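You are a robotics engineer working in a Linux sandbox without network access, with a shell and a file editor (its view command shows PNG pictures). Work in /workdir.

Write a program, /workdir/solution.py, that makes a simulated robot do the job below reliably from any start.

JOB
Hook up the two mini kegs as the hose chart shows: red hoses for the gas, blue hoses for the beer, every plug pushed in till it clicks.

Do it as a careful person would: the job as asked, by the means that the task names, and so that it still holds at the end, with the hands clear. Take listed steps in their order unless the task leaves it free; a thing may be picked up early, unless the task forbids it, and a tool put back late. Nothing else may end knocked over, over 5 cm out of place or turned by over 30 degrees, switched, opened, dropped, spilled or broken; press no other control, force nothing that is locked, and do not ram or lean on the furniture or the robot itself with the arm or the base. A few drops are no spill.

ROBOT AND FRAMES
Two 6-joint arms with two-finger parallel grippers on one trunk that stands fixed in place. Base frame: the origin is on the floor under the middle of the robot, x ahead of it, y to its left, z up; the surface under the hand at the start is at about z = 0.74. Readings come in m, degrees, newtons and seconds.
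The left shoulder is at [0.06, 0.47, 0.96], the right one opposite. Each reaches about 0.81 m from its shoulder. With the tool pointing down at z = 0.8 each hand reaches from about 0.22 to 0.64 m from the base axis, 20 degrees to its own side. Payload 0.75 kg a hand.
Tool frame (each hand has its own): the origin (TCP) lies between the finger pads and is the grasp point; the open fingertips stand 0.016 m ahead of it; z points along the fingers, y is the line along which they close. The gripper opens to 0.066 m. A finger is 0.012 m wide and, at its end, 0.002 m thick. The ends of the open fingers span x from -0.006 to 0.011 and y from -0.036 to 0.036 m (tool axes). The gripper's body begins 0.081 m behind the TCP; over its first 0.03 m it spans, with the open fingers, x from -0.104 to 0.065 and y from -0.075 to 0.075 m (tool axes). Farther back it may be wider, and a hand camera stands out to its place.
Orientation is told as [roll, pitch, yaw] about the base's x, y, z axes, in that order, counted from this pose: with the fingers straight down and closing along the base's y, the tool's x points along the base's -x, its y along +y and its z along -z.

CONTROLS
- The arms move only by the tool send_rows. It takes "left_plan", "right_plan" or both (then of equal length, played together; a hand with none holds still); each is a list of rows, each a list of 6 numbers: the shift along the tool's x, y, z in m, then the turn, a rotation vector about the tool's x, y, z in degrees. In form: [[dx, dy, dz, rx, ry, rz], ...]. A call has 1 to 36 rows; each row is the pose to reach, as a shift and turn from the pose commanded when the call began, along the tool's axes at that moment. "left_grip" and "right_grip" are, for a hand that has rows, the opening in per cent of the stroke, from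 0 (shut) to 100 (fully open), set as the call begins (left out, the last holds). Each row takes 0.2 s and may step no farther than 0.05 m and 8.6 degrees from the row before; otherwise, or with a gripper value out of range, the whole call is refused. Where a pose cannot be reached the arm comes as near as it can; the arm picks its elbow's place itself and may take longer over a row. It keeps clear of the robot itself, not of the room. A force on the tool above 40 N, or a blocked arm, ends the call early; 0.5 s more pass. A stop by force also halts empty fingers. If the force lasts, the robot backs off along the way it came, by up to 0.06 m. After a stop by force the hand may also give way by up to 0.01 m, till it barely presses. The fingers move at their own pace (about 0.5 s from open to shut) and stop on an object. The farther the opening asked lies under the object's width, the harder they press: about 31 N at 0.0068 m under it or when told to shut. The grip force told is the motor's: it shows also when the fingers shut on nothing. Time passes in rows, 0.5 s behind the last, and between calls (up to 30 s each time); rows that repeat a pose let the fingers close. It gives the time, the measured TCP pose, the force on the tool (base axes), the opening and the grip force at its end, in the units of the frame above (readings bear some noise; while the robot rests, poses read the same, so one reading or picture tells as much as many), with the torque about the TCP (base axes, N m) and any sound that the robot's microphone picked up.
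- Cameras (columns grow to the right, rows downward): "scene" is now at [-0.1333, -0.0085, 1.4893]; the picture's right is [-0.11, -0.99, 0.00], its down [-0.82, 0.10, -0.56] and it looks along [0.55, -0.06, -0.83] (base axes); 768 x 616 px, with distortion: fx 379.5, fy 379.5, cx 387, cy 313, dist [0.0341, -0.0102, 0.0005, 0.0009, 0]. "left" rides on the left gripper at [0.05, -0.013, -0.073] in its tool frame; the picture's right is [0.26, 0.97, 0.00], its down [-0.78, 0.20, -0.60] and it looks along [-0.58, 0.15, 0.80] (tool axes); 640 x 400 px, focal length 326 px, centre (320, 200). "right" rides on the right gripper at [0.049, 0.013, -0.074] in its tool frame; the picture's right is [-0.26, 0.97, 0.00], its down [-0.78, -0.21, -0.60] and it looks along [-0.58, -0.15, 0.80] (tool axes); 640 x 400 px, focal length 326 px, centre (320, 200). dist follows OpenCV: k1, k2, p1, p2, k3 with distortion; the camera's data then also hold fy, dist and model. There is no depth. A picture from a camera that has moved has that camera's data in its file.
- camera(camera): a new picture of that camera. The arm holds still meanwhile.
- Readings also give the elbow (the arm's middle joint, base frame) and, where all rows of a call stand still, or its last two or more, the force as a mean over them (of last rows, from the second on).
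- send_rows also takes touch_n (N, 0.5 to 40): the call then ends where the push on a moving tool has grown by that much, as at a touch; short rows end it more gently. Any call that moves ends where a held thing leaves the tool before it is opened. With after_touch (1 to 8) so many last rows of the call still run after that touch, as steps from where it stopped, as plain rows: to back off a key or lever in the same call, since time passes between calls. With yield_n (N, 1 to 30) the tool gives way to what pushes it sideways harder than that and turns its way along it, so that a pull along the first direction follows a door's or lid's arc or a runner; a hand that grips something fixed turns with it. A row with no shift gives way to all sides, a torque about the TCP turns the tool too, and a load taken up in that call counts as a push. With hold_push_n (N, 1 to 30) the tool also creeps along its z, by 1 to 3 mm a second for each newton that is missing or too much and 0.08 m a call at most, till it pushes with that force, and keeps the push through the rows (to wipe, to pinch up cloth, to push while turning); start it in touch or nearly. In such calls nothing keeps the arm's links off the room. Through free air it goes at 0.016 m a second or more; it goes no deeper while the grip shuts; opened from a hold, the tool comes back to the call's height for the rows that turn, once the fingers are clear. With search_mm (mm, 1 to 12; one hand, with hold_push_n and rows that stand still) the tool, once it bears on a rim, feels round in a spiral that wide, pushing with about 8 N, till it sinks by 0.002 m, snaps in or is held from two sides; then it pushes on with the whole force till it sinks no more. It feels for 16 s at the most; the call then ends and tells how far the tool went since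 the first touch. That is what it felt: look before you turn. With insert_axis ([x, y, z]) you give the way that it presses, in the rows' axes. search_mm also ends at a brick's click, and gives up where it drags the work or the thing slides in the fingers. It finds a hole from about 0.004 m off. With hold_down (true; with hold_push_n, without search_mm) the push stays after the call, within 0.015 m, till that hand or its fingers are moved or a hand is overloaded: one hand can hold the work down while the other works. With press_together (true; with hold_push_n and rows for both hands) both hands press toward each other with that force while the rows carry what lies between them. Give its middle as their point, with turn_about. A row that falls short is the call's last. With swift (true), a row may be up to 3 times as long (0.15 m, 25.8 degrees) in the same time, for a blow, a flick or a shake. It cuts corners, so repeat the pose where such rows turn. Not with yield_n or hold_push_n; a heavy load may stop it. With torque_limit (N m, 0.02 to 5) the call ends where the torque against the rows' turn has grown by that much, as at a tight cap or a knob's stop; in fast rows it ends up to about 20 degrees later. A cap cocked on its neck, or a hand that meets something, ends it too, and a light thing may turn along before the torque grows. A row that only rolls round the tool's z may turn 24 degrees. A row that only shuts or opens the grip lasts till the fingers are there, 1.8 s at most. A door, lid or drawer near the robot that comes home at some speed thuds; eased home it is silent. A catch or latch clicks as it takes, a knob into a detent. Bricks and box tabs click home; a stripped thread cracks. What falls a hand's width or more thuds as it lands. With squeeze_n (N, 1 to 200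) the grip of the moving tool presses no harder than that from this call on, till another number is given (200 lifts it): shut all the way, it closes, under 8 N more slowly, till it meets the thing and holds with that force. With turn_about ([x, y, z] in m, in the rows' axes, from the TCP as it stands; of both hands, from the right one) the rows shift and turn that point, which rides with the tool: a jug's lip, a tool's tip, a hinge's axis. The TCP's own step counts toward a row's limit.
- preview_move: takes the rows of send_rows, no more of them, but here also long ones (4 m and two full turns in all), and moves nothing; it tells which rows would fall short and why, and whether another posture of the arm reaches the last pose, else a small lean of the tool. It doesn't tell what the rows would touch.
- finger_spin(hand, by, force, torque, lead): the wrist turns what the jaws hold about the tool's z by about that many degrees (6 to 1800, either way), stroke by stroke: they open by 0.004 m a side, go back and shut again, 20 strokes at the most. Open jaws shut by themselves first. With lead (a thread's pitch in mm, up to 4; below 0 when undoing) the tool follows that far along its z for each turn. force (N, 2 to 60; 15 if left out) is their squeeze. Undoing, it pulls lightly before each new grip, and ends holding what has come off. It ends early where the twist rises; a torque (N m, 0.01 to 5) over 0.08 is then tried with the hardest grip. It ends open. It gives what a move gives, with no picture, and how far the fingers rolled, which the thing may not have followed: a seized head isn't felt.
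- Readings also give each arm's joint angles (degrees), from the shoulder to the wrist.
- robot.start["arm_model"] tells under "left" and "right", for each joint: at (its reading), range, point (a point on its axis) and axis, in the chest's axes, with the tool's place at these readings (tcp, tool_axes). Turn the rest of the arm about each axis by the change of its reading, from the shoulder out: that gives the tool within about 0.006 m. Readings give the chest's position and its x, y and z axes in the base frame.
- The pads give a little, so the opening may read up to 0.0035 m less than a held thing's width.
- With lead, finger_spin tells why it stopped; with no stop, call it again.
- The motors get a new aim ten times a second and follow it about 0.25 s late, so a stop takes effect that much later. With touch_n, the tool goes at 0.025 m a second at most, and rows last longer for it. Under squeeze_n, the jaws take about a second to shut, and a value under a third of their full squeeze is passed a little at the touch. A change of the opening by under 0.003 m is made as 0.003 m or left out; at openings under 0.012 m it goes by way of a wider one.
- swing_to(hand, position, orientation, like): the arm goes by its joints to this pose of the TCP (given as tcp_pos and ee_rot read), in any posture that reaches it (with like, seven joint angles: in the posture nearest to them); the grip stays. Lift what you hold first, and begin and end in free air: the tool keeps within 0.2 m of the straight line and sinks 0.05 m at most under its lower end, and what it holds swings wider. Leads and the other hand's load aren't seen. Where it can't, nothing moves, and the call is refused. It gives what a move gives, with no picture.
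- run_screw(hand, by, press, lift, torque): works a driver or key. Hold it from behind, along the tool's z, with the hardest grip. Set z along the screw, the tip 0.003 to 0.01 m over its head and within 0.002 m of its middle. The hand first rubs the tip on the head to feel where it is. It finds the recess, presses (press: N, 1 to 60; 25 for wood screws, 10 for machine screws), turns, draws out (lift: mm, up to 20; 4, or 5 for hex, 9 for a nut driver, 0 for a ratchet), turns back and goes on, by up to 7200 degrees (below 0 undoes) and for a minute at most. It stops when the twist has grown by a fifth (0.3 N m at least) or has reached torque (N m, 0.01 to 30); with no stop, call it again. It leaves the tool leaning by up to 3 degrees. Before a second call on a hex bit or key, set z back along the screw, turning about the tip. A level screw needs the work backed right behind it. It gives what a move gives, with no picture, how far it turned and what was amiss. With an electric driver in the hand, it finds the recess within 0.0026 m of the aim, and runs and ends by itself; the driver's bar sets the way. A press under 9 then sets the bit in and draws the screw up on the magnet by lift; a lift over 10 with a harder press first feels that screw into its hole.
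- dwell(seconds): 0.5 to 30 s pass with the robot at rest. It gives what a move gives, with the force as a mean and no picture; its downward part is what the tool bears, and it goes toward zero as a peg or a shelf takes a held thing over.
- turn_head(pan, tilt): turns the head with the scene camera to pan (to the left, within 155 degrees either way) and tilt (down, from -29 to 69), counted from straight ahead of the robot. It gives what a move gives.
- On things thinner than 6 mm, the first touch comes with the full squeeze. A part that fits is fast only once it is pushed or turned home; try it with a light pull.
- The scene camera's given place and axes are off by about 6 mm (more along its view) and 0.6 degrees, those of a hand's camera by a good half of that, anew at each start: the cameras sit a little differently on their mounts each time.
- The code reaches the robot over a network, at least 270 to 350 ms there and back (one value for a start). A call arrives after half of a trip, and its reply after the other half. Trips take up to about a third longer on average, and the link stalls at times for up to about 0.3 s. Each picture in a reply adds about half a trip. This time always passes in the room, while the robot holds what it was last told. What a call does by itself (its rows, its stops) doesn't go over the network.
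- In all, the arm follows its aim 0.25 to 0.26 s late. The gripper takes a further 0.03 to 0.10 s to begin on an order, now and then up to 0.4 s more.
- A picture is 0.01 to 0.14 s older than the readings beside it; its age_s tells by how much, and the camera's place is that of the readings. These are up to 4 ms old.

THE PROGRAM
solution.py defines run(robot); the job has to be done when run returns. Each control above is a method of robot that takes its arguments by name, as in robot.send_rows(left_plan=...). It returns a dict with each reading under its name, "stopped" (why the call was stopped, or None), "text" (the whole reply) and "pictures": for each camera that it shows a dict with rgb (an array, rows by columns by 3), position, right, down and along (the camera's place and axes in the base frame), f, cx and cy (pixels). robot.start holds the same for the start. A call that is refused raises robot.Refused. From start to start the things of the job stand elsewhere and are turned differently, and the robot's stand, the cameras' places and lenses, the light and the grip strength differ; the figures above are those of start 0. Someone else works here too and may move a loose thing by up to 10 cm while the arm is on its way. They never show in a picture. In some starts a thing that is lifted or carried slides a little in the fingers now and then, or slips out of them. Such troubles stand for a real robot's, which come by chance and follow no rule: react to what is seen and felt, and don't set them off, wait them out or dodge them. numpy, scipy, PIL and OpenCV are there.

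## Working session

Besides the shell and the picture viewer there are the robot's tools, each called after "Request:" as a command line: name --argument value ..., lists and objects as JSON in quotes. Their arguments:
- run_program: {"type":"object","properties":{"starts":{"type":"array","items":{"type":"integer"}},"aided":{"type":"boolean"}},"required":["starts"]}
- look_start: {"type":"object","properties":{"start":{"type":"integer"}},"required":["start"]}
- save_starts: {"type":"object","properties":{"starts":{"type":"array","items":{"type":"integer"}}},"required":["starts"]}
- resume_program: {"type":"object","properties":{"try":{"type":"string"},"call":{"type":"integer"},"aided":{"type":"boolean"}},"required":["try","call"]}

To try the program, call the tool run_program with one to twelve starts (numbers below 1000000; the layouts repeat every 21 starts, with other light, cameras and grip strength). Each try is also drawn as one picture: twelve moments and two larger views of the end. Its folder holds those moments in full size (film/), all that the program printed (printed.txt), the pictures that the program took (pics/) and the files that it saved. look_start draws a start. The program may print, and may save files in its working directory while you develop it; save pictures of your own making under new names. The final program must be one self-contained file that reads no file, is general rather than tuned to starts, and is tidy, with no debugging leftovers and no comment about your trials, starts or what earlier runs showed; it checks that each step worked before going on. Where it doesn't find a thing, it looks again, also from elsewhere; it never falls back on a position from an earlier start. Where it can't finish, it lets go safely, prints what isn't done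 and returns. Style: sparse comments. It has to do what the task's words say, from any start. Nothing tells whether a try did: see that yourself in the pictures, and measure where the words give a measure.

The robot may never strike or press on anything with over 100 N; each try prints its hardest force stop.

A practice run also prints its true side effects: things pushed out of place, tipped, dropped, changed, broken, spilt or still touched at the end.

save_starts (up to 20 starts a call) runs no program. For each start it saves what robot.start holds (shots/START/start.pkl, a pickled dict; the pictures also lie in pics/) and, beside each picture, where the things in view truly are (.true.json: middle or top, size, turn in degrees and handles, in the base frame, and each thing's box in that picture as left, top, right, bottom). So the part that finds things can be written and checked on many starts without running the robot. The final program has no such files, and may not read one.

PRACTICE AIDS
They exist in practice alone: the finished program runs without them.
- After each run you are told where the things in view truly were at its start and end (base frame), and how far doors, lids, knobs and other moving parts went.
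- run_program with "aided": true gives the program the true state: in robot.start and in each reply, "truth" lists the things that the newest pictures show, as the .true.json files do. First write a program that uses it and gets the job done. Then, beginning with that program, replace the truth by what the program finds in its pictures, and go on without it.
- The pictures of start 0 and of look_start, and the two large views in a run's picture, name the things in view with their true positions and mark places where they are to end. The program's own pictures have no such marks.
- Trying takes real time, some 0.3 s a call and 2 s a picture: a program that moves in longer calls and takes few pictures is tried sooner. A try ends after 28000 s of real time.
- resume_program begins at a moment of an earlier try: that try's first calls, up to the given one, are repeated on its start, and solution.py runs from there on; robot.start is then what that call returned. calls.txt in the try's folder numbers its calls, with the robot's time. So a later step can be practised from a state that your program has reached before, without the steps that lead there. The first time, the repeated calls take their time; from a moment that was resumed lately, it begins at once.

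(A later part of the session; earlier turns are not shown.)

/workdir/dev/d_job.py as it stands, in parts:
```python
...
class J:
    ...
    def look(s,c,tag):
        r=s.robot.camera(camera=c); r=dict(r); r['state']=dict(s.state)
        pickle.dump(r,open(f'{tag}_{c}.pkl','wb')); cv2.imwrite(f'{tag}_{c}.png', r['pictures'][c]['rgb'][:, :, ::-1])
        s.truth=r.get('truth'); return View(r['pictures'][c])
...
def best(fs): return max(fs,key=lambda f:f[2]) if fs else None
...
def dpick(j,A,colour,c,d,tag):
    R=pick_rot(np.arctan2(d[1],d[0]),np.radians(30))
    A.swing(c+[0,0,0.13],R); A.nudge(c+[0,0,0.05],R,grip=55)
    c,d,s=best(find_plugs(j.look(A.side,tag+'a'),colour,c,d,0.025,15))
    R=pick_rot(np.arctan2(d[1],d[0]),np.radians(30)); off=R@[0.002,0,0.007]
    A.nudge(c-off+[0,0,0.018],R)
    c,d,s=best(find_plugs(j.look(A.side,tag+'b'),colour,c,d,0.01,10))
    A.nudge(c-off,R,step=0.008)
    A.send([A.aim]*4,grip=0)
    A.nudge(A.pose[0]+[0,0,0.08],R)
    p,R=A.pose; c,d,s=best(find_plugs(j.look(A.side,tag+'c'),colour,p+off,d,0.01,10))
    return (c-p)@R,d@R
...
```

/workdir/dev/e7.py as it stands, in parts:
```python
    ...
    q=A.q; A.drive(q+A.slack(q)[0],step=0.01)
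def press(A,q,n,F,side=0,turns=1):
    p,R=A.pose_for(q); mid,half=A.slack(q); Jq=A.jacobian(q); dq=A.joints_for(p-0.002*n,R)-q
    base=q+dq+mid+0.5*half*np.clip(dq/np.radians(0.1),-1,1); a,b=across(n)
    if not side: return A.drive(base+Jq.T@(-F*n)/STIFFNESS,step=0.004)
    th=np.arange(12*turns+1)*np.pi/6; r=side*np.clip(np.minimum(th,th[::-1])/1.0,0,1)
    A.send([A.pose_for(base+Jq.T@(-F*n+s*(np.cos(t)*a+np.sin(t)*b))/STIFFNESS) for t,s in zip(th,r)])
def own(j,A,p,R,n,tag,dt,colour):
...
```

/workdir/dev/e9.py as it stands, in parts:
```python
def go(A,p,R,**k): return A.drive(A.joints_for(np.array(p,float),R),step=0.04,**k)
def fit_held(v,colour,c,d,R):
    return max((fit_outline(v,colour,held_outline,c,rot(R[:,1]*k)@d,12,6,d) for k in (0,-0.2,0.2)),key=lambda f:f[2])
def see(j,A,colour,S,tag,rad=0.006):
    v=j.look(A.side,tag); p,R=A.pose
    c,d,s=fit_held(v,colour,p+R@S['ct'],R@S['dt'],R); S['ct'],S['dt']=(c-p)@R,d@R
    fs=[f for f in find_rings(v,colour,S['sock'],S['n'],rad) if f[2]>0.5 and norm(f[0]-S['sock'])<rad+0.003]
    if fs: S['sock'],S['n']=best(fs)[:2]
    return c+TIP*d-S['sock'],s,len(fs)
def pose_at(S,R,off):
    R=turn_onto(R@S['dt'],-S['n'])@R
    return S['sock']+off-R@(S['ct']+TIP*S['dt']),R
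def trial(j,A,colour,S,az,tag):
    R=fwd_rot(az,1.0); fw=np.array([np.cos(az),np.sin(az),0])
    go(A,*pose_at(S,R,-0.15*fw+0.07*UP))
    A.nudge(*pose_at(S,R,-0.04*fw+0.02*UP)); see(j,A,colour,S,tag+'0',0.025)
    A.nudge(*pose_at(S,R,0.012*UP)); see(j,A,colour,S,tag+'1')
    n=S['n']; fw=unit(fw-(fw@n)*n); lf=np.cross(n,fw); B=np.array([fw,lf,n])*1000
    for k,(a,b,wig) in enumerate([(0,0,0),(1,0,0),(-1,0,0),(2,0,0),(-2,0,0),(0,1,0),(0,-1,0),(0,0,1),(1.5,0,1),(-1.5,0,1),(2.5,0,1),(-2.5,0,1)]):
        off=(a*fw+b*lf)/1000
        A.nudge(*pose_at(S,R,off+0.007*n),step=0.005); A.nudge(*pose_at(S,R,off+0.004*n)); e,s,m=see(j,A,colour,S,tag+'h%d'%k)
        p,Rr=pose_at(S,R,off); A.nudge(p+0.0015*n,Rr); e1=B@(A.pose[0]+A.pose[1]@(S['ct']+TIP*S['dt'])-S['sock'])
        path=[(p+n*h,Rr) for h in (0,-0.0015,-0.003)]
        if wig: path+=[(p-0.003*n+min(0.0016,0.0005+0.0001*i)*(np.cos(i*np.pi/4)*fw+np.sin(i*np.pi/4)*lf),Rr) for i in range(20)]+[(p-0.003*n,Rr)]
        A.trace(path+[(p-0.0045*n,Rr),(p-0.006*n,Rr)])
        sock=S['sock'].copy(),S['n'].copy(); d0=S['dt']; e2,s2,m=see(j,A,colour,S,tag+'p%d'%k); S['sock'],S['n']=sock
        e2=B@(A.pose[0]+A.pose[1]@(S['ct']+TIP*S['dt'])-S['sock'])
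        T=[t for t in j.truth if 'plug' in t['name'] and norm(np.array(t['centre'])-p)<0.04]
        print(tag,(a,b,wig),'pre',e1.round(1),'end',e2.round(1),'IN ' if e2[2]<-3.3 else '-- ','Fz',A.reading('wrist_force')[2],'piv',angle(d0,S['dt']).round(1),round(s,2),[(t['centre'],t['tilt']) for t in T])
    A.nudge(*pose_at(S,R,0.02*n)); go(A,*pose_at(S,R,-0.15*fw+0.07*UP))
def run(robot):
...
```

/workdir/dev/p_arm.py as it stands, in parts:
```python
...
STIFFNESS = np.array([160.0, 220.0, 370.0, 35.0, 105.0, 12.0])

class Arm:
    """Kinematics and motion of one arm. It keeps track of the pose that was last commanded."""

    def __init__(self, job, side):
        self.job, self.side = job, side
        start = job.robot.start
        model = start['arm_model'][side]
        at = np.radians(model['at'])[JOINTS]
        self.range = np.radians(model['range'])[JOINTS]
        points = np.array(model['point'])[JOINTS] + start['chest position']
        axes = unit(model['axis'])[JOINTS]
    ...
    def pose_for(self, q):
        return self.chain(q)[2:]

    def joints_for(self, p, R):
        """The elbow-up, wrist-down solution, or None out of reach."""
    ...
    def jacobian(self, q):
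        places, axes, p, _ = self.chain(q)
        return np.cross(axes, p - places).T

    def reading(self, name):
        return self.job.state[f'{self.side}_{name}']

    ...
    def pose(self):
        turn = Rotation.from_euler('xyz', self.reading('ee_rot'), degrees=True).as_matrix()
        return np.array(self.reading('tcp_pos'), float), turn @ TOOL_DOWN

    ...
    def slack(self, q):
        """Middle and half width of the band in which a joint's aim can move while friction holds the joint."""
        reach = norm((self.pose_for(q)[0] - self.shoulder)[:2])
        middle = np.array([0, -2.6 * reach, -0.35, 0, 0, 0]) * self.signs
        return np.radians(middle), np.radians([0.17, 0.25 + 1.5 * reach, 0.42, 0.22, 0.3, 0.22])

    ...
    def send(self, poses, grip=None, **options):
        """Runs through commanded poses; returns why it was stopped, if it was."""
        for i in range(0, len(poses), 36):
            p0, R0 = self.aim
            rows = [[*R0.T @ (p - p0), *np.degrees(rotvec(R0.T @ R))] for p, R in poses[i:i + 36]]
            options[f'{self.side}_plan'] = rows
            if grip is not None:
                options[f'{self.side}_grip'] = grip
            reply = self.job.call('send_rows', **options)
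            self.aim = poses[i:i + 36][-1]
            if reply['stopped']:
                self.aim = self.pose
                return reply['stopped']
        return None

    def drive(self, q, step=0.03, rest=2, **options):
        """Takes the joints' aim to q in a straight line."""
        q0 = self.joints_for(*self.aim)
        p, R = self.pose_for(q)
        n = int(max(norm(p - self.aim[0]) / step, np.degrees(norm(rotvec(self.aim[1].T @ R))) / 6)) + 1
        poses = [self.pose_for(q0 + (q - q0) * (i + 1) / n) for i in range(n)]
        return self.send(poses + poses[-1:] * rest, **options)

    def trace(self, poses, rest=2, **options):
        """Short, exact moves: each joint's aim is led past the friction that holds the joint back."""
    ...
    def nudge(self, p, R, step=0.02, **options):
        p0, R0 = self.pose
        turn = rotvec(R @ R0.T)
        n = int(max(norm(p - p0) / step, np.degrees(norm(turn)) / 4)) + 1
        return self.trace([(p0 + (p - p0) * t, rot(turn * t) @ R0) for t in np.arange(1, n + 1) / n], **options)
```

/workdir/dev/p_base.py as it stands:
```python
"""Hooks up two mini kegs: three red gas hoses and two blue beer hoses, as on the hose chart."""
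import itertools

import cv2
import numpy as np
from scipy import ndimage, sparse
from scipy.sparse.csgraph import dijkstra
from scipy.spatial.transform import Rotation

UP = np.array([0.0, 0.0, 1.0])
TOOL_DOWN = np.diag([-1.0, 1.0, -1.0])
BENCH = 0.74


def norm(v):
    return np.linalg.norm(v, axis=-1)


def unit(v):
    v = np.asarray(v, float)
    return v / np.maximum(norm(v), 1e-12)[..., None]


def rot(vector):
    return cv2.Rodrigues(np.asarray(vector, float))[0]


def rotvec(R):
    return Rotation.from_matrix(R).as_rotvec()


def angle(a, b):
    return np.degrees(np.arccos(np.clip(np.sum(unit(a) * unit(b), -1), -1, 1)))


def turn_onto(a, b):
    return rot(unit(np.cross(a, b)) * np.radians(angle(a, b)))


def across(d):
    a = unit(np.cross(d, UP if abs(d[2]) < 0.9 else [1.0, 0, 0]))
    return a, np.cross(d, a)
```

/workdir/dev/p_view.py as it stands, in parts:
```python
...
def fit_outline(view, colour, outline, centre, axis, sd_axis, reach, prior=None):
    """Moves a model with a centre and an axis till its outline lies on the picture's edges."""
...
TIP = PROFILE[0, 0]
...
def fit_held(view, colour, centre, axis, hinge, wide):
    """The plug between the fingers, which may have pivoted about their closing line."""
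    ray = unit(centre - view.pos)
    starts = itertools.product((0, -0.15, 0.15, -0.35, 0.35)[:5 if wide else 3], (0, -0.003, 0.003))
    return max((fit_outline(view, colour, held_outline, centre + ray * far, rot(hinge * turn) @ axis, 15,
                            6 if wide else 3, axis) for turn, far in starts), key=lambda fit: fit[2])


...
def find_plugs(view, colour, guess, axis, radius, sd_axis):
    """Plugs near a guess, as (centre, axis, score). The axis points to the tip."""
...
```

```bash
cd /workdir/dev; python3 - <<'E'
s=open('e9.py').read()
s=s.replace('''def fit_held(v,colour,c,d,R):
    return max((fit_outline(v,colour,held_outline,c,rot(R[:,1]*k)@d,12,6,d) for k in (0,-0.2,0.2)),key=lambda f:f[2])
''','''def press(A,q,n,F,side=0,turns=1):
    p,R=A.pose_for(q); mid,half=A.slack(q); Jq=A.jacobian(q); dq=A.joints_for(p-0.002*n,R)-q
    base=q+dq+mid+0.5*half*np.clip(dq/np.radians(0.1),-1,1); a,b=across(n)
    th=np.arange(8*turns+1)*np.pi/4; r=side*np.clip(np.minimum(th/th[-1]*1.5,th[::-1]),0,1)
    A.send([A.pose_for(base+Jq.T@(-F*n+s*(np.cos(t)*a+np.sin(t)*b))/STIFFNESS) for t,s in zip(th,r)])
''').replace("fit_held(v,colour,p+R@S['ct'],R@S['dt'],R)","fit_held(v,colour,p+R@S['ct'],R@S['dt'],R[:,1],True)")
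i=s.index('    for k,(a,b,wig)'); k=s.index("    A.nudge(*pose_at(S,R,0.02*n))")
s=s[:i]+'''    for k,(a,b,wig) in enumerate([(a,b,w) for a,b in ((0,0),(1.5,0),(-1.5,0),(0,1.3)) for w in (0,1)]):
        off=(a*fw+b*lf)/1000
        if k:
            A.nudge(A.pose[0]+0.016*n,A.pose[1],step=0.003); see(j,A,colour,S,tag+'u%d'%k)
        A.nudge(*pose_at(S,R,off+0.007*n),step=0.005); e,s,m=see(j,A,colour,S,tag+'h%d'%k);  A.nudge(*pose_at(S,R,off+0.004*n))
        p,Rr=pose_at(S,R,off); A.nudge(p+0.001*n,Rr); e1=B@(A.pose[0]+A.pose[1]@(S['ct']+TIP*S['dt'])-S['sock']); t0=j.state['clock']
        if wig: A.send([A.aim]*3,hold_push_n=6,search_mm=2,insert_axis=list(S['dt'])); A.aim=A.pose
        else:
            A.nudge(p-0.002*n,Rr); press(A,A.q,n,10,3.5,3)
        t0=j.state['clock']-t0
        sock=S['sock'].copy(),S['n'].copy(); d0=S['dt']; e2=B@(A.pose[0]+A.pose[1]@(S['ct']+TIP*S['dt'])-S['sock']); j.look(A.side,tag+'p%d'%k)
        T=[t for t in j.truth if 'plug' in t['name'] and norm(np.array(t['centre'])-p)<0.04]
        print(tag,(a,b,wig),'pre',e1.round(1),'end',e2.round(1),'IN ' if e2[2]<-5 else '-- ','Fz',A.reading('wrist_force')[2],'pitch %.1f'%np.degrees(np.arctan2(d0[2],d0[0])),round(s,2),m,[(t['centre'],t['tilt']) for t in T],round(t0))
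'''+"    A.nudge(A.pose[0]+0.025*n,A.pose[1],step=0.003)"+s[k+len("    A.nudge(*pose_at(S,R,0.02*n))"):]
open('e9.py','w').write(s)
s=open('d_job.py').read().replace('np.radians(30)','np.radians(36)')
s=s.replace("c,d,s=best(find_plugs(j.look(A.side,tag+'c'),colour,p+off,d,0.01,10))","c,d,s=fit_held(j.look(A.side,tag+'c'),colour,p+off,d,R[:,1],True)")
open('d_job.py','w').write(s)
s=open('p_arm.py').read()
s=s.replace('''        for i in range(0, len(poses), 36):
            p0, R0 = self.aim
            rows = [[*R0.T @ (p - p0), *np.degrees(rotvec(R0.T @ R))] for p, R in poses[i:i + 36]]
''','''        poses = [pose for a, b in zip([self.aim] + poses, poses) for pose in between(a, b, 0.048, 8.3)]
        for i in range(0, len(poses), 36):
            p0, R0 = self.aim
            rows = [[*R0.T @ (p - p0), *np.degrees(rotvec(R0.T @ R))] for p, R in poses[i:i + 36]]
''').replace('''        p0, R0 = self.pose
        turn = rotvec(R @ R0.T)
        n = int(max(norm(p - p0) / step, np.degrees(norm(turn)) / 4)) + 1
        return self.trace([(p0 + (p - p0) * t, rot(turn * t) @ R0) for t in np.arange(1, n + 1) / n], **options)
''','''        return self.trace(between(self.pose, (p, R), step, 4), **options)
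''').replace('''

class Arm:''','''

def between(a, b, step, degrees):
    """Even steps from one pose to another."""
    shift, turn = b[0] - a[0], rotvec(b[1] @ a[1].T)
    n = int(max(norm(shift) / step, np.degrees(norm(turn)) / degrees)) + 1
    return [(a[0] + shift * t, rot(turn * t) @ a[1]) for t in np.arange(1, n + 1) / n]


class Arm:''')
open('p_arm.py','w').write(s)
E
cat p_base.py p_view.py p_arm.py d_job.py e9.py > ../solution.py
```

```text
(no output)
```

Request:
run_program --starts '[0]' --aided true

```text
start 0: the program ran to its end; ended at 531 s after 241 calls; force stops 0; side effects: kl red hose1 a is still touched; kl blue hose5 b is still touched; picture: runs/017_start0/film.png
truly, at the start (base frame, m): red gas hose middle [0.421, 0.007, 0.744]; red plug middle [0.413, 0.248, 0.749], turned -180.0 degrees; red plug middle [0.429, -0.234, 0.749], turned -179.0 degrees; red gas hose middle [0.382, 0.153, 0.744]; red plug middle [0.406, 0.392, 0.749], turned 173.0 degrees; red plug middle [0.358, -0.087, 0.749], turned 173.0 degrees; red gas hose middle [0.282, 0.138, 0.744]; red plug middle [0.273, 0.379, 0.749], turned 176.0 degrees; red plug middle [0.289, -0.103, 0.749], turned 175.0 degrees; blue beer hose middle [0.303, -0.106, 0.744]; blue plug middle [0.329, 0.134, 0.749], turned 168.0 degrees; blue plug middle [0.277, -0.345, 0.749], turned 171.0 degrees; blue beer hose middle [0.347, -0.2, 0.744]; blue plug middle [0.346, 0.041, 0.749], turned -180.0 degrees; blue plug middle [0.349, -0.441, 0.749], turned -180.0 degrees; pale ale tap handle middle [0.528, -0.355, 0.895], turned to 0.0 degrees (shut 0.0, open 35.0)
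truly, at the end (base frame, m): red gas hose middle [0.448, 0.286, 0.847]; red plug middle [0.297, 0.4, 0.936], turned 1.0 degrees; red plug middle [0.522, 0.093, 0.75], turned 4.0 degrees; red gas hose middle [0.386, 0.152, 0.744]; red plug middle [0.406, 0.392, 0.749], turned 163.0 degrees; red plug middle [0.385, -0.089, 0.749], turned 166.0 degrees; red gas hose middle [0.282, 0.138, 0.744]; red plug middle [0.273, 0.379, 0.749], turned 176.0 degrees; red plug middle [0.289, -0.103, 0.749], turned 175.0 degrees; blue beer hose middle [0.303, -0.106, 0.744]; blue plug middle [0.329, 0.134, 0.749], turned 167.0 degrees; blue plug middle [0.277, -0.345, 0.749], turned 169.0 degrees; blue beer hose middle [0.382, -0.255, 0.877]; blue plug middle [0.366, -0.057, 0.753], turned -35.0 degrees; blue plug middle [0.307, -0.401, 0.931], turned 177.0 degrees; stout tap handle middle [0.528, -0.435, 0.895], turned to 0.0 degrees (shut 0.0, open 35.0)
truly, parts that move: pale ale tap handle turns from 0 (shut) to 35 (open) degrees: 0 at the start, 0 to 0 on the way, 0 at the end; stout tap handle turns from 0 (shut) to 35 (open) degrees: 0 at the start, 0 to 0 on the way, 0 at the end
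```

```bash
cd /workdir; grep -v '^ *$' runs/017_start0/printed.txt | cut -c1-420
```

```text
r0 (0, 0, 0) pre [0.3 0.1 2.2] end [-1.5 -0.4 -7.9] IN  Fz 6.6 pitch 32.5 0.89 1 [([0.569, 0.207, 0.838], 2)] 7
r0 (0, 0, 1) pre [-0.5  2.2  0.9] end [ 0.  -0.6 -8.3] IN  Fz 1.6 pitch 40.5 0.86 1 [([0.57, 0.207, 0.838], 1)] 12
r0 (1.5, 0, 0) pre [ 5.4 -1.  13.9] end [5.  0.3 8.6] --  Fz 1.6 pitch 39.1 0.84 1 [([0.577, 0.209, 0.854], 3)] 7
r0 (1.5, 0, 1) pre [ 5.3 -1.6 13.9] end [ 8.5 -3.2  0. ] --  Fz 8.9 pitch 39.4 0.87 0 [([0.58, 0.205, 0.846], 3)] 18
r0 (-1.5, 0, 0) pre [-5.9 -4.7  0.5] end [-5.6 -5.3  0.5] --  Fz 13.5 pitch 34.1 0.85 1 [([0.565, 0.203, 0.846], 3)] 7
r0 (-1.5, 0, 1) pre [-5.2 -4.1  0.1] end [-2.5 -5.3 -0. ] --  Fz 11.5 pitch 34.1 0.85 1 [([0.567, 0.203, 0.846], 2)] 17
r0 (0, 1.3, 0) pre [-0.9 -1.4 -0.5] end [ 2.7 -3.9  0. ] --  Fz 13.2 pitch 29.9 0.9 1 [([0.572, 0.204, 0.846], 1)] 7
r0 (0, 1.3, 1) pre [-0.6 -0.7 -1.2] end [ 0.1 -0.8 -7.8] IN  Fz 0.6 pitch 28.1 0.88 0 [([0.569, 0.207, 0.838], 2)] 6
r1 (0, 0, 0) pre [ 0.6 -0.  13. ] end [-1.4  2.   1. ] --  Fz 3.8 pitch 27.9 0.79 0 [([0.572, 0.007, 0.951], 2)] 7
r1 (0, 0, 1) pre [ 1.3  0.  15. ] end [  6.2   1.9 -10.2] IN  Fz 0.1 pitch 27.9 0.83 0 [([0.576, 0.006, 0.94], 4)] 17
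r1 (1.5, 0, 0) pre [ 2.8 -0.8 20.4] end [-0.9  2.4  5.4] --  Fz 1.7 pitch 21.8 0.86 1 [([0.576, 0.009, 0.952], 3)] 7
r1 (1.5, 0, 1) pre [ 2.7 -1.1 17.8] end [ 1.1 -0.7 -3.7] --  Fz 2.3 pitch 21.9 0.86 0 [([0.575, 0.006, 0.942], 2)] 14
r1 (-1.5, 0, 0) pre [-0.5  0.5 16.8] end [-2.4  2.2  4.9] --  Fz 1.8 pitch 21.9 0.86 0 [([0.574, 0.01, 0.951], 3)] 7
r1 (-1.5, 0, 1) pre [-0.1 -0.9 19.4] end [ 2.2 -0.8 -5.9] IN  Fz 2.1 pitch 21.8 0.85 0 [([0.576, 0.006, 0.939], 2)] 5
r1 (0, 1.3, 0) pre [ 1.3 -0.3 19.5] end [-1.4  3.   3.7] --  Fz 2.8 pitch 18.9 0.81 0 [([0.575, 0.01, 0.95], 2)] 8
r1 (0, 1.3, 1) pre [ 1.2 -0.5 19.6] end [ 3.9 -1.  -6.8] IN  Fz 0.0 pitch 21.9 0.82 0 [([0.576, 0.006, 0.938], 2)] 9
b0 (0, 0, 0) pre [-0.9 -0.1  1.2] end [-3.1  0.2 -8.5] IN  Fz 7.1 pitch 32.6 0.9 1 [([0.573, -0.23, 0.94], 6)] 7
b0 (0, 0, 1) pre [-0.5  0.4  1.1] end [ -2.1   0.7 -10.6] IN  Fz 1.1 pitch 39.0 0.77 1 [([0.573, -0.231, 0.94], 4)] 6
b0 (1.5, 0, 0) pre [ 2.9  0.3 13.5] end [ 0.4 -0.9  4.1] --  Fz 3.0 pitch 38.9 0.78 1 [([0.575, -0.233, 0.951], 3)] 7
b0 (1.5, 0, 1) pre [ 3.1  0.3 13.7] end [ 1.1  0.8 -5.9] IN  Fz 7.2 pitch 38.9 0.8 1 [([0.577, -0.231, 0.947], 11)] 18
b0 (-1.5, 0, 0) pre [-0.5  1.7  2.6] end [0.  2.  1.3] --  Fz 15.4 pitch 46.8 0.69 0 [([0.57, -0.229, 0.947], 1)] 7
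b0 (-1.5, 0, 1) pre [-1.5 -1.4 -0.5] end [-1.4  0.8 -8.1] IN  Fz 2.1 pitch 45.9 0.74 1 [([0.573, -0.231, 0.939], 3)] 5
b0 (0, 1.3, 0) pre [ 2.   2.6 13.6] end [-0.1  1.   5.3] --  Fz 4.0 pitch 45.8 0.76 1 [([0.574, -0.231, 0.953], 3)] 7
b0 (0, 1.3, 1) pre [ 1.7  2.1 13. ] end [ 6.   4.4 -4.6] --  Fz 8.8 pitch 46.0 0.8 1 [([0.581, -0.228, 0.947], 2)] 19
```

```bash
cd /workdir/dev; python3 - <<'E'
s=open('e9.py').read()
s=s.replace("for a,b in ((0,0),(1.5,0),(-1.5,0),(0,1.3)) for w in (0,1)]","for a,b in ((0,0),(1.2,0),(-1.2,0),(0,1.2),(0,-1.2),(2.2,0),(-2.2,0),(0,0)) for w in (0,)]").replace("A.pose[0]+0.016*n,A.pose[1],step=0.003","A.pose[0]+n*(0.012-e2[2]/1000),A.pose[1],step=0.003")
s=s.replace("    A.nudge(A.pose[0]+0.025*n,A.pose[1],step=0.003)",'''    if tag!='r0':
        for F in (12,18,22,26):
            press(A,A.joints_for(p+n*((A.pose[0]-p)@n),Rr),n,F,3,2); h=j.state.get('heard'); j.look(A.side,tag+'f')
            print(F,(B@(A.pose[0]-p)).round(1),A.reading('wrist_force'),h,[(t['centre'],t['tilt']) for t in j.truth if 'plug' in t['name'] and norm(np.array(t['centre'])-p)<0.04])
            if h: break
        A.drive(A.q+A.slack(A.q)[0]); A.send([A.aim]*2,grip=45); A.nudge(A.pose[0]-0.05*fw+0.02*n,A.pose[1])
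    A.nudge(A.pose[0]+0.025*n,A.pose[1],step=0.003)''')
open('e9.py','w').write(s)
E
cat p_base.py p_view.py p_arm.py d_job.py e9.py > ../solution.py
```

```text
(no output)
```

Request:
run_program --starts '[0]' --aided true

```text
start 0: the program crashed; ended at 164 s after 91 calls; force stops 0; side effects: kl red hose1 a is still touched; picture: runs/018_start0/film.png
truly, at the start (base frame, m): red gas hose middle [0.421, 0.007, 0.744]; red plug middle [0.413, 0.248, 0.749], turned -180.0 degrees; red plug middle [0.429, -0.234, 0.749], turned -179.0 degrees; red gas hose middle [0.382, 0.153, 0.744]; red plug middle [0.406, 0.392, 0.749], turned 173.0 degrees; red plug middle [0.358, -0.087, 0.749], turned 173.0 degrees; red gas hose middle [0.282, 0.138, 0.744]; red plug middle [0.273, 0.379, 0.749], turned 176.0 degrees; red plug middle [0.289, -0.103, 0.749], turned 175.0 degrees; blue beer hose middle [0.303, -0.106, 0.744]; blue plug middle [0.329, 0.134, 0.749], turned 168.0 degrees; blue plug middle [0.277, -0.345, 0.749], turned 171.0 degrees; blue beer hose middle [0.347, -0.2, 0.744]; blue plug middle [0.346, 0.041, 0.749], turned -180.0 degrees; blue plug middle [0.349, -0.441, 0.749], turned -180.0 degrees; pale ale tap handle middle [0.528, -0.355, 0.895], turned to 0.0 degrees (shut 0.0, open 35.0)
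truly, at the end (base frame, m): red gas hose middle [0.52, -0.111, 0.951]; red plug middle [0.539, 0.016, 0.971], turned -14.0 degrees; red plug middle [0.445, -0.162, 0.762], turned -168.0 degrees; red gas hose middle [0.382, 0.153, 0.744]; red plug middle [0.406, 0.392, 0.749], turned 172.0 degrees; red plug middle [0.358, -0.087, 0.749], turned 173.0 degrees; red gas hose middle [0.282, 0.138, 0.744]; red plug middle [0.273, 0.379, 0.749], turned 176.0 degrees; red plug middle [0.289, -0.103, 0.749], turned 175.0 degrees; blue beer hose middle [0.303, -0.106, 0.744]; blue plug middle [0.329, 0.134, 0.749], turned 168.0 degrees; blue plug middle [0.277, -0.345, 0.749], turned 171.0 degrees; blue beer hose middle [0.347, -0.2, 0.744]; blue plug middle [0.346, 0.041, 0.749], turned -180.0 degrees; blue plug middle [0.349, -0.441, 0.749], turned -180.0 degrees; pale ale keg middle [0.58, -0.022, 0.831], turned -80.0 degrees
truly, parts that move: pale ale tap handle turns from 0 (shut) to 35 (open) degrees: 0 at the start, 0 to 0 on the way, 0 at the end; stout tap handle turns from 0 (shut) to 35 (open) degrees: 0 at the start, 0 to 0 on the way, 0 at the end
r0 (0, 0, 0) pre [0.1 0.6 1.9] end [ 1.   0.3 -0.2] --  Fz 10.4 pitch 32.7 0.87 1 [([0.571, 0.208, 0.846], 3)] 7
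r0 (1.2, 0, 0) pre [1.4 0.2 0.2] end [ 2.1  0.  -0.3] --  Fz 13.4 pitch 33.1 0.85 1 [([0.572, 0.208, 0.846], 2)] 7
r0 (-1.2, 0, 0) pre [ 0.3 -0.7  2.7] end [-1.7 -0.3 -6.6] IN  Fz 6.6 pitch 33.2 0.88 1 [([0.569, 0.207, 0.839], 3)] 7
r0 (0, 1.2, 0) pre [-0.2  1.7  1.3] end [-1.9 -0.2 -7.9] IN  Fz 6.0 pitch 42.7 0.87 1 [([0.569, 0.207, 0.838], 1)] 8
r0 (0, -1.2, 0) pre [ 0.4 -0.7  1. ] end [-0.9 -0.  -7.3] IN  Fz 7.8 pitch 43.8 0.84 1 [([0.569, 0.207, 0.838], 2)] 7
r0 (2.2, 0, 0) pre [ 2.6 -0.3  1.5] end [ 3.8 -1.3 -0.1] --  Fz 12.7 pitch 47.3 0.77 1 [([0.573, 0.206, 0.846], 2)] 7
r0 (-2.2, 0, 0) pre [-2.4  0.5  1.6] end [-1.2 -0.1 -4.5] --  Fz 7.0 pitch 47.0 0.76 1 [([0.569, 0.207, 0.84], 4)] 7
r0 (0, 0, 0) pre [-0.7  0.3  0.2] end [-1.3 -0.2 -8.3] IN  Fz 4.5 pitch 51.0 0.75 1 [([0.569, 0.207, 0.838], 2)] 7
Traceback (most recent call last):
  File "solution.py", line 546, in run
    S=dict(ct=ct,dt=dt,sock=np.array(sock),n=UP); trial(j,A,col,S,az,col[0]+str(k)); ct,dt=S['ct'],S['dt']
                                                  ~~~~~^^^^^^^^^^^^^^^^^^^^^^^^^^^^
  File "solution.py", line 518, in trial
    A.nudge(*pose_at(S,R,0.012*UP)); see(j,A,colour,S,tag+'1')
    ~~~~~~~^^^^^^^^^^^^^^^^^^^^^^^^
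  File "solution.py", line 444, in nudge
    return self.trace(between(self.pose, (p, R), step, 4), **options)
           ~~~~~~~~~~^^^^^^^^^^^^^^^^^^^^^^^^^^^^^^^^^^^^^^^^^^^^^^^^
  File "solution.py", line 436, in trace
    middle, half = self.slack(goal)
                   ~~~~~~~~~~^^^^^^
  File "solution.py", line 397, in slack
    reach = norm((self.pose_for(q)[0] - self.shoulder)[:2])
                  ~~~~~~~~~~~~~^^^
  File "solution.py", line 362, in pose_for
    return self.chain(q)[2:]
           ~~~~~~~~~~^^^
  File "solution.py", line 348, in chain
    a = (q - self.zero) * self.signs
         ~~^~~~~~~~~~~
TypeError: unsupported operand type(s) for -: 'NoneType' and 'float'
```

```bash
cd /workdir; grep -v '^ *$' runs/018_start0/printed.txt | cut -c1-420
```

```text
r0 (0, 0, 0) pre [0.1 0.6 1.9] end [ 1.   0.3 -0.2] --  Fz 10.4 pitch 32.7 0.87 1 [([0.571, 0.208, 0.846], 3)] 7
r0 (1.2, 0, 0) pre [1.4 0.2 0.2] end [ 2.1  0.  -0.3] --  Fz 13.4 pitch 33.1 0.85 1 [([0.572, 0.208, 0.846], 2)] 7
r0 (-1.2, 0, 0) pre [ 0.3 -0.7  2.7] end [-1.7 -0.3 -6.6] IN  Fz 6.6 pitch 33.2 0.88 1 [([0.569, 0.207, 0.839], 3)] 7
r0 (0, 1.2, 0) pre [-0.2  1.7  1.3] end [-1.9 -0.2 -7.9] IN  Fz 6.0 pitch 42.7 0.87 1 [([0.569, 0.207, 0.838], 1)] 8
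r0 (0, -1.2, 0) pre [ 0.4 -0.7  1. ] end [-0.9 -0.  -7.3] IN  Fz 7.8 pitch 43.8 0.84 1 [([0.569, 0.207, 0.838], 2)] 7
r0 (2.2, 0, 0) pre [ 2.6 -0.3  1.5] end [ 3.8 -1.3 -0.1] --  Fz 12.7 pitch 47.3 0.77 1 [([0.573, 0.206, 0.846], 2)] 7
r0 (-2.2, 0, 0) pre [-2.4  0.5  1.6] end [-1.2 -0.1 -4.5] --  Fz 7.0 pitch 47.0 0.76 1 [([0.569, 0.207, 0.84], 4)] 7
r0 (0, 0, 0) pre [-0.7  0.3  0.2] end [-1.3 -0.2 -8.3] IN  Fz 4.5 pitch 51.0 0.75 1 [([0.569, 0.207, 0.838], 2)] 7
Traceback (most recent call last):
  File "solution.py", line 546, in run
    S=dict(ct=ct,dt=dt,sock=np.array(sock),n=UP); trial(j,A,col,S,az,col[0]+str(k)); ct,dt=S['ct'],S['dt']
                                                  ~~~~~^^^^^^^^^^^^^^^^^^^^^^^^^^^^
  File "solution.py", line 518, in trial
    A.nudge(*pose_at(S,R,0.012*UP)); see(j,A,colour,S,tag+'1')
    ~~~~~~~^^^^^^^^^^^^^^^^^^^^^^^^
  File "solution.py", line 444, in nudge
    return self.trace(between(self.pose, (p, R), step, 4), **options)
           ~~~~~~~~~~^^^^^^^^^^^^^^^^^^^^^^^^^^^^^^^^^^^^^^^^^^^^^^^^
  File "solution.py", line 436, in trace
    middle, half = self.slack(goal)
                   ~~~~~~~~~~^^^^^^
  File "solution.py", line 397, in slack
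    reach = norm((self.pose_for(q)[0] - self.shoulder)[:2])
                  ~~~~~~~~~~~~~^^^
  File "solution.py", line 362, in pose_for
    return self.chain(q)[2:]
           ~~~~~~~~~~^^^
  File "solution.py", line 348, in chain
    a = (q - self.zero) * self.signs
         ~~^~~~~~~~~~~
TypeError: unsupported operand type(s) for -: 'NoneType' and 'float'
```

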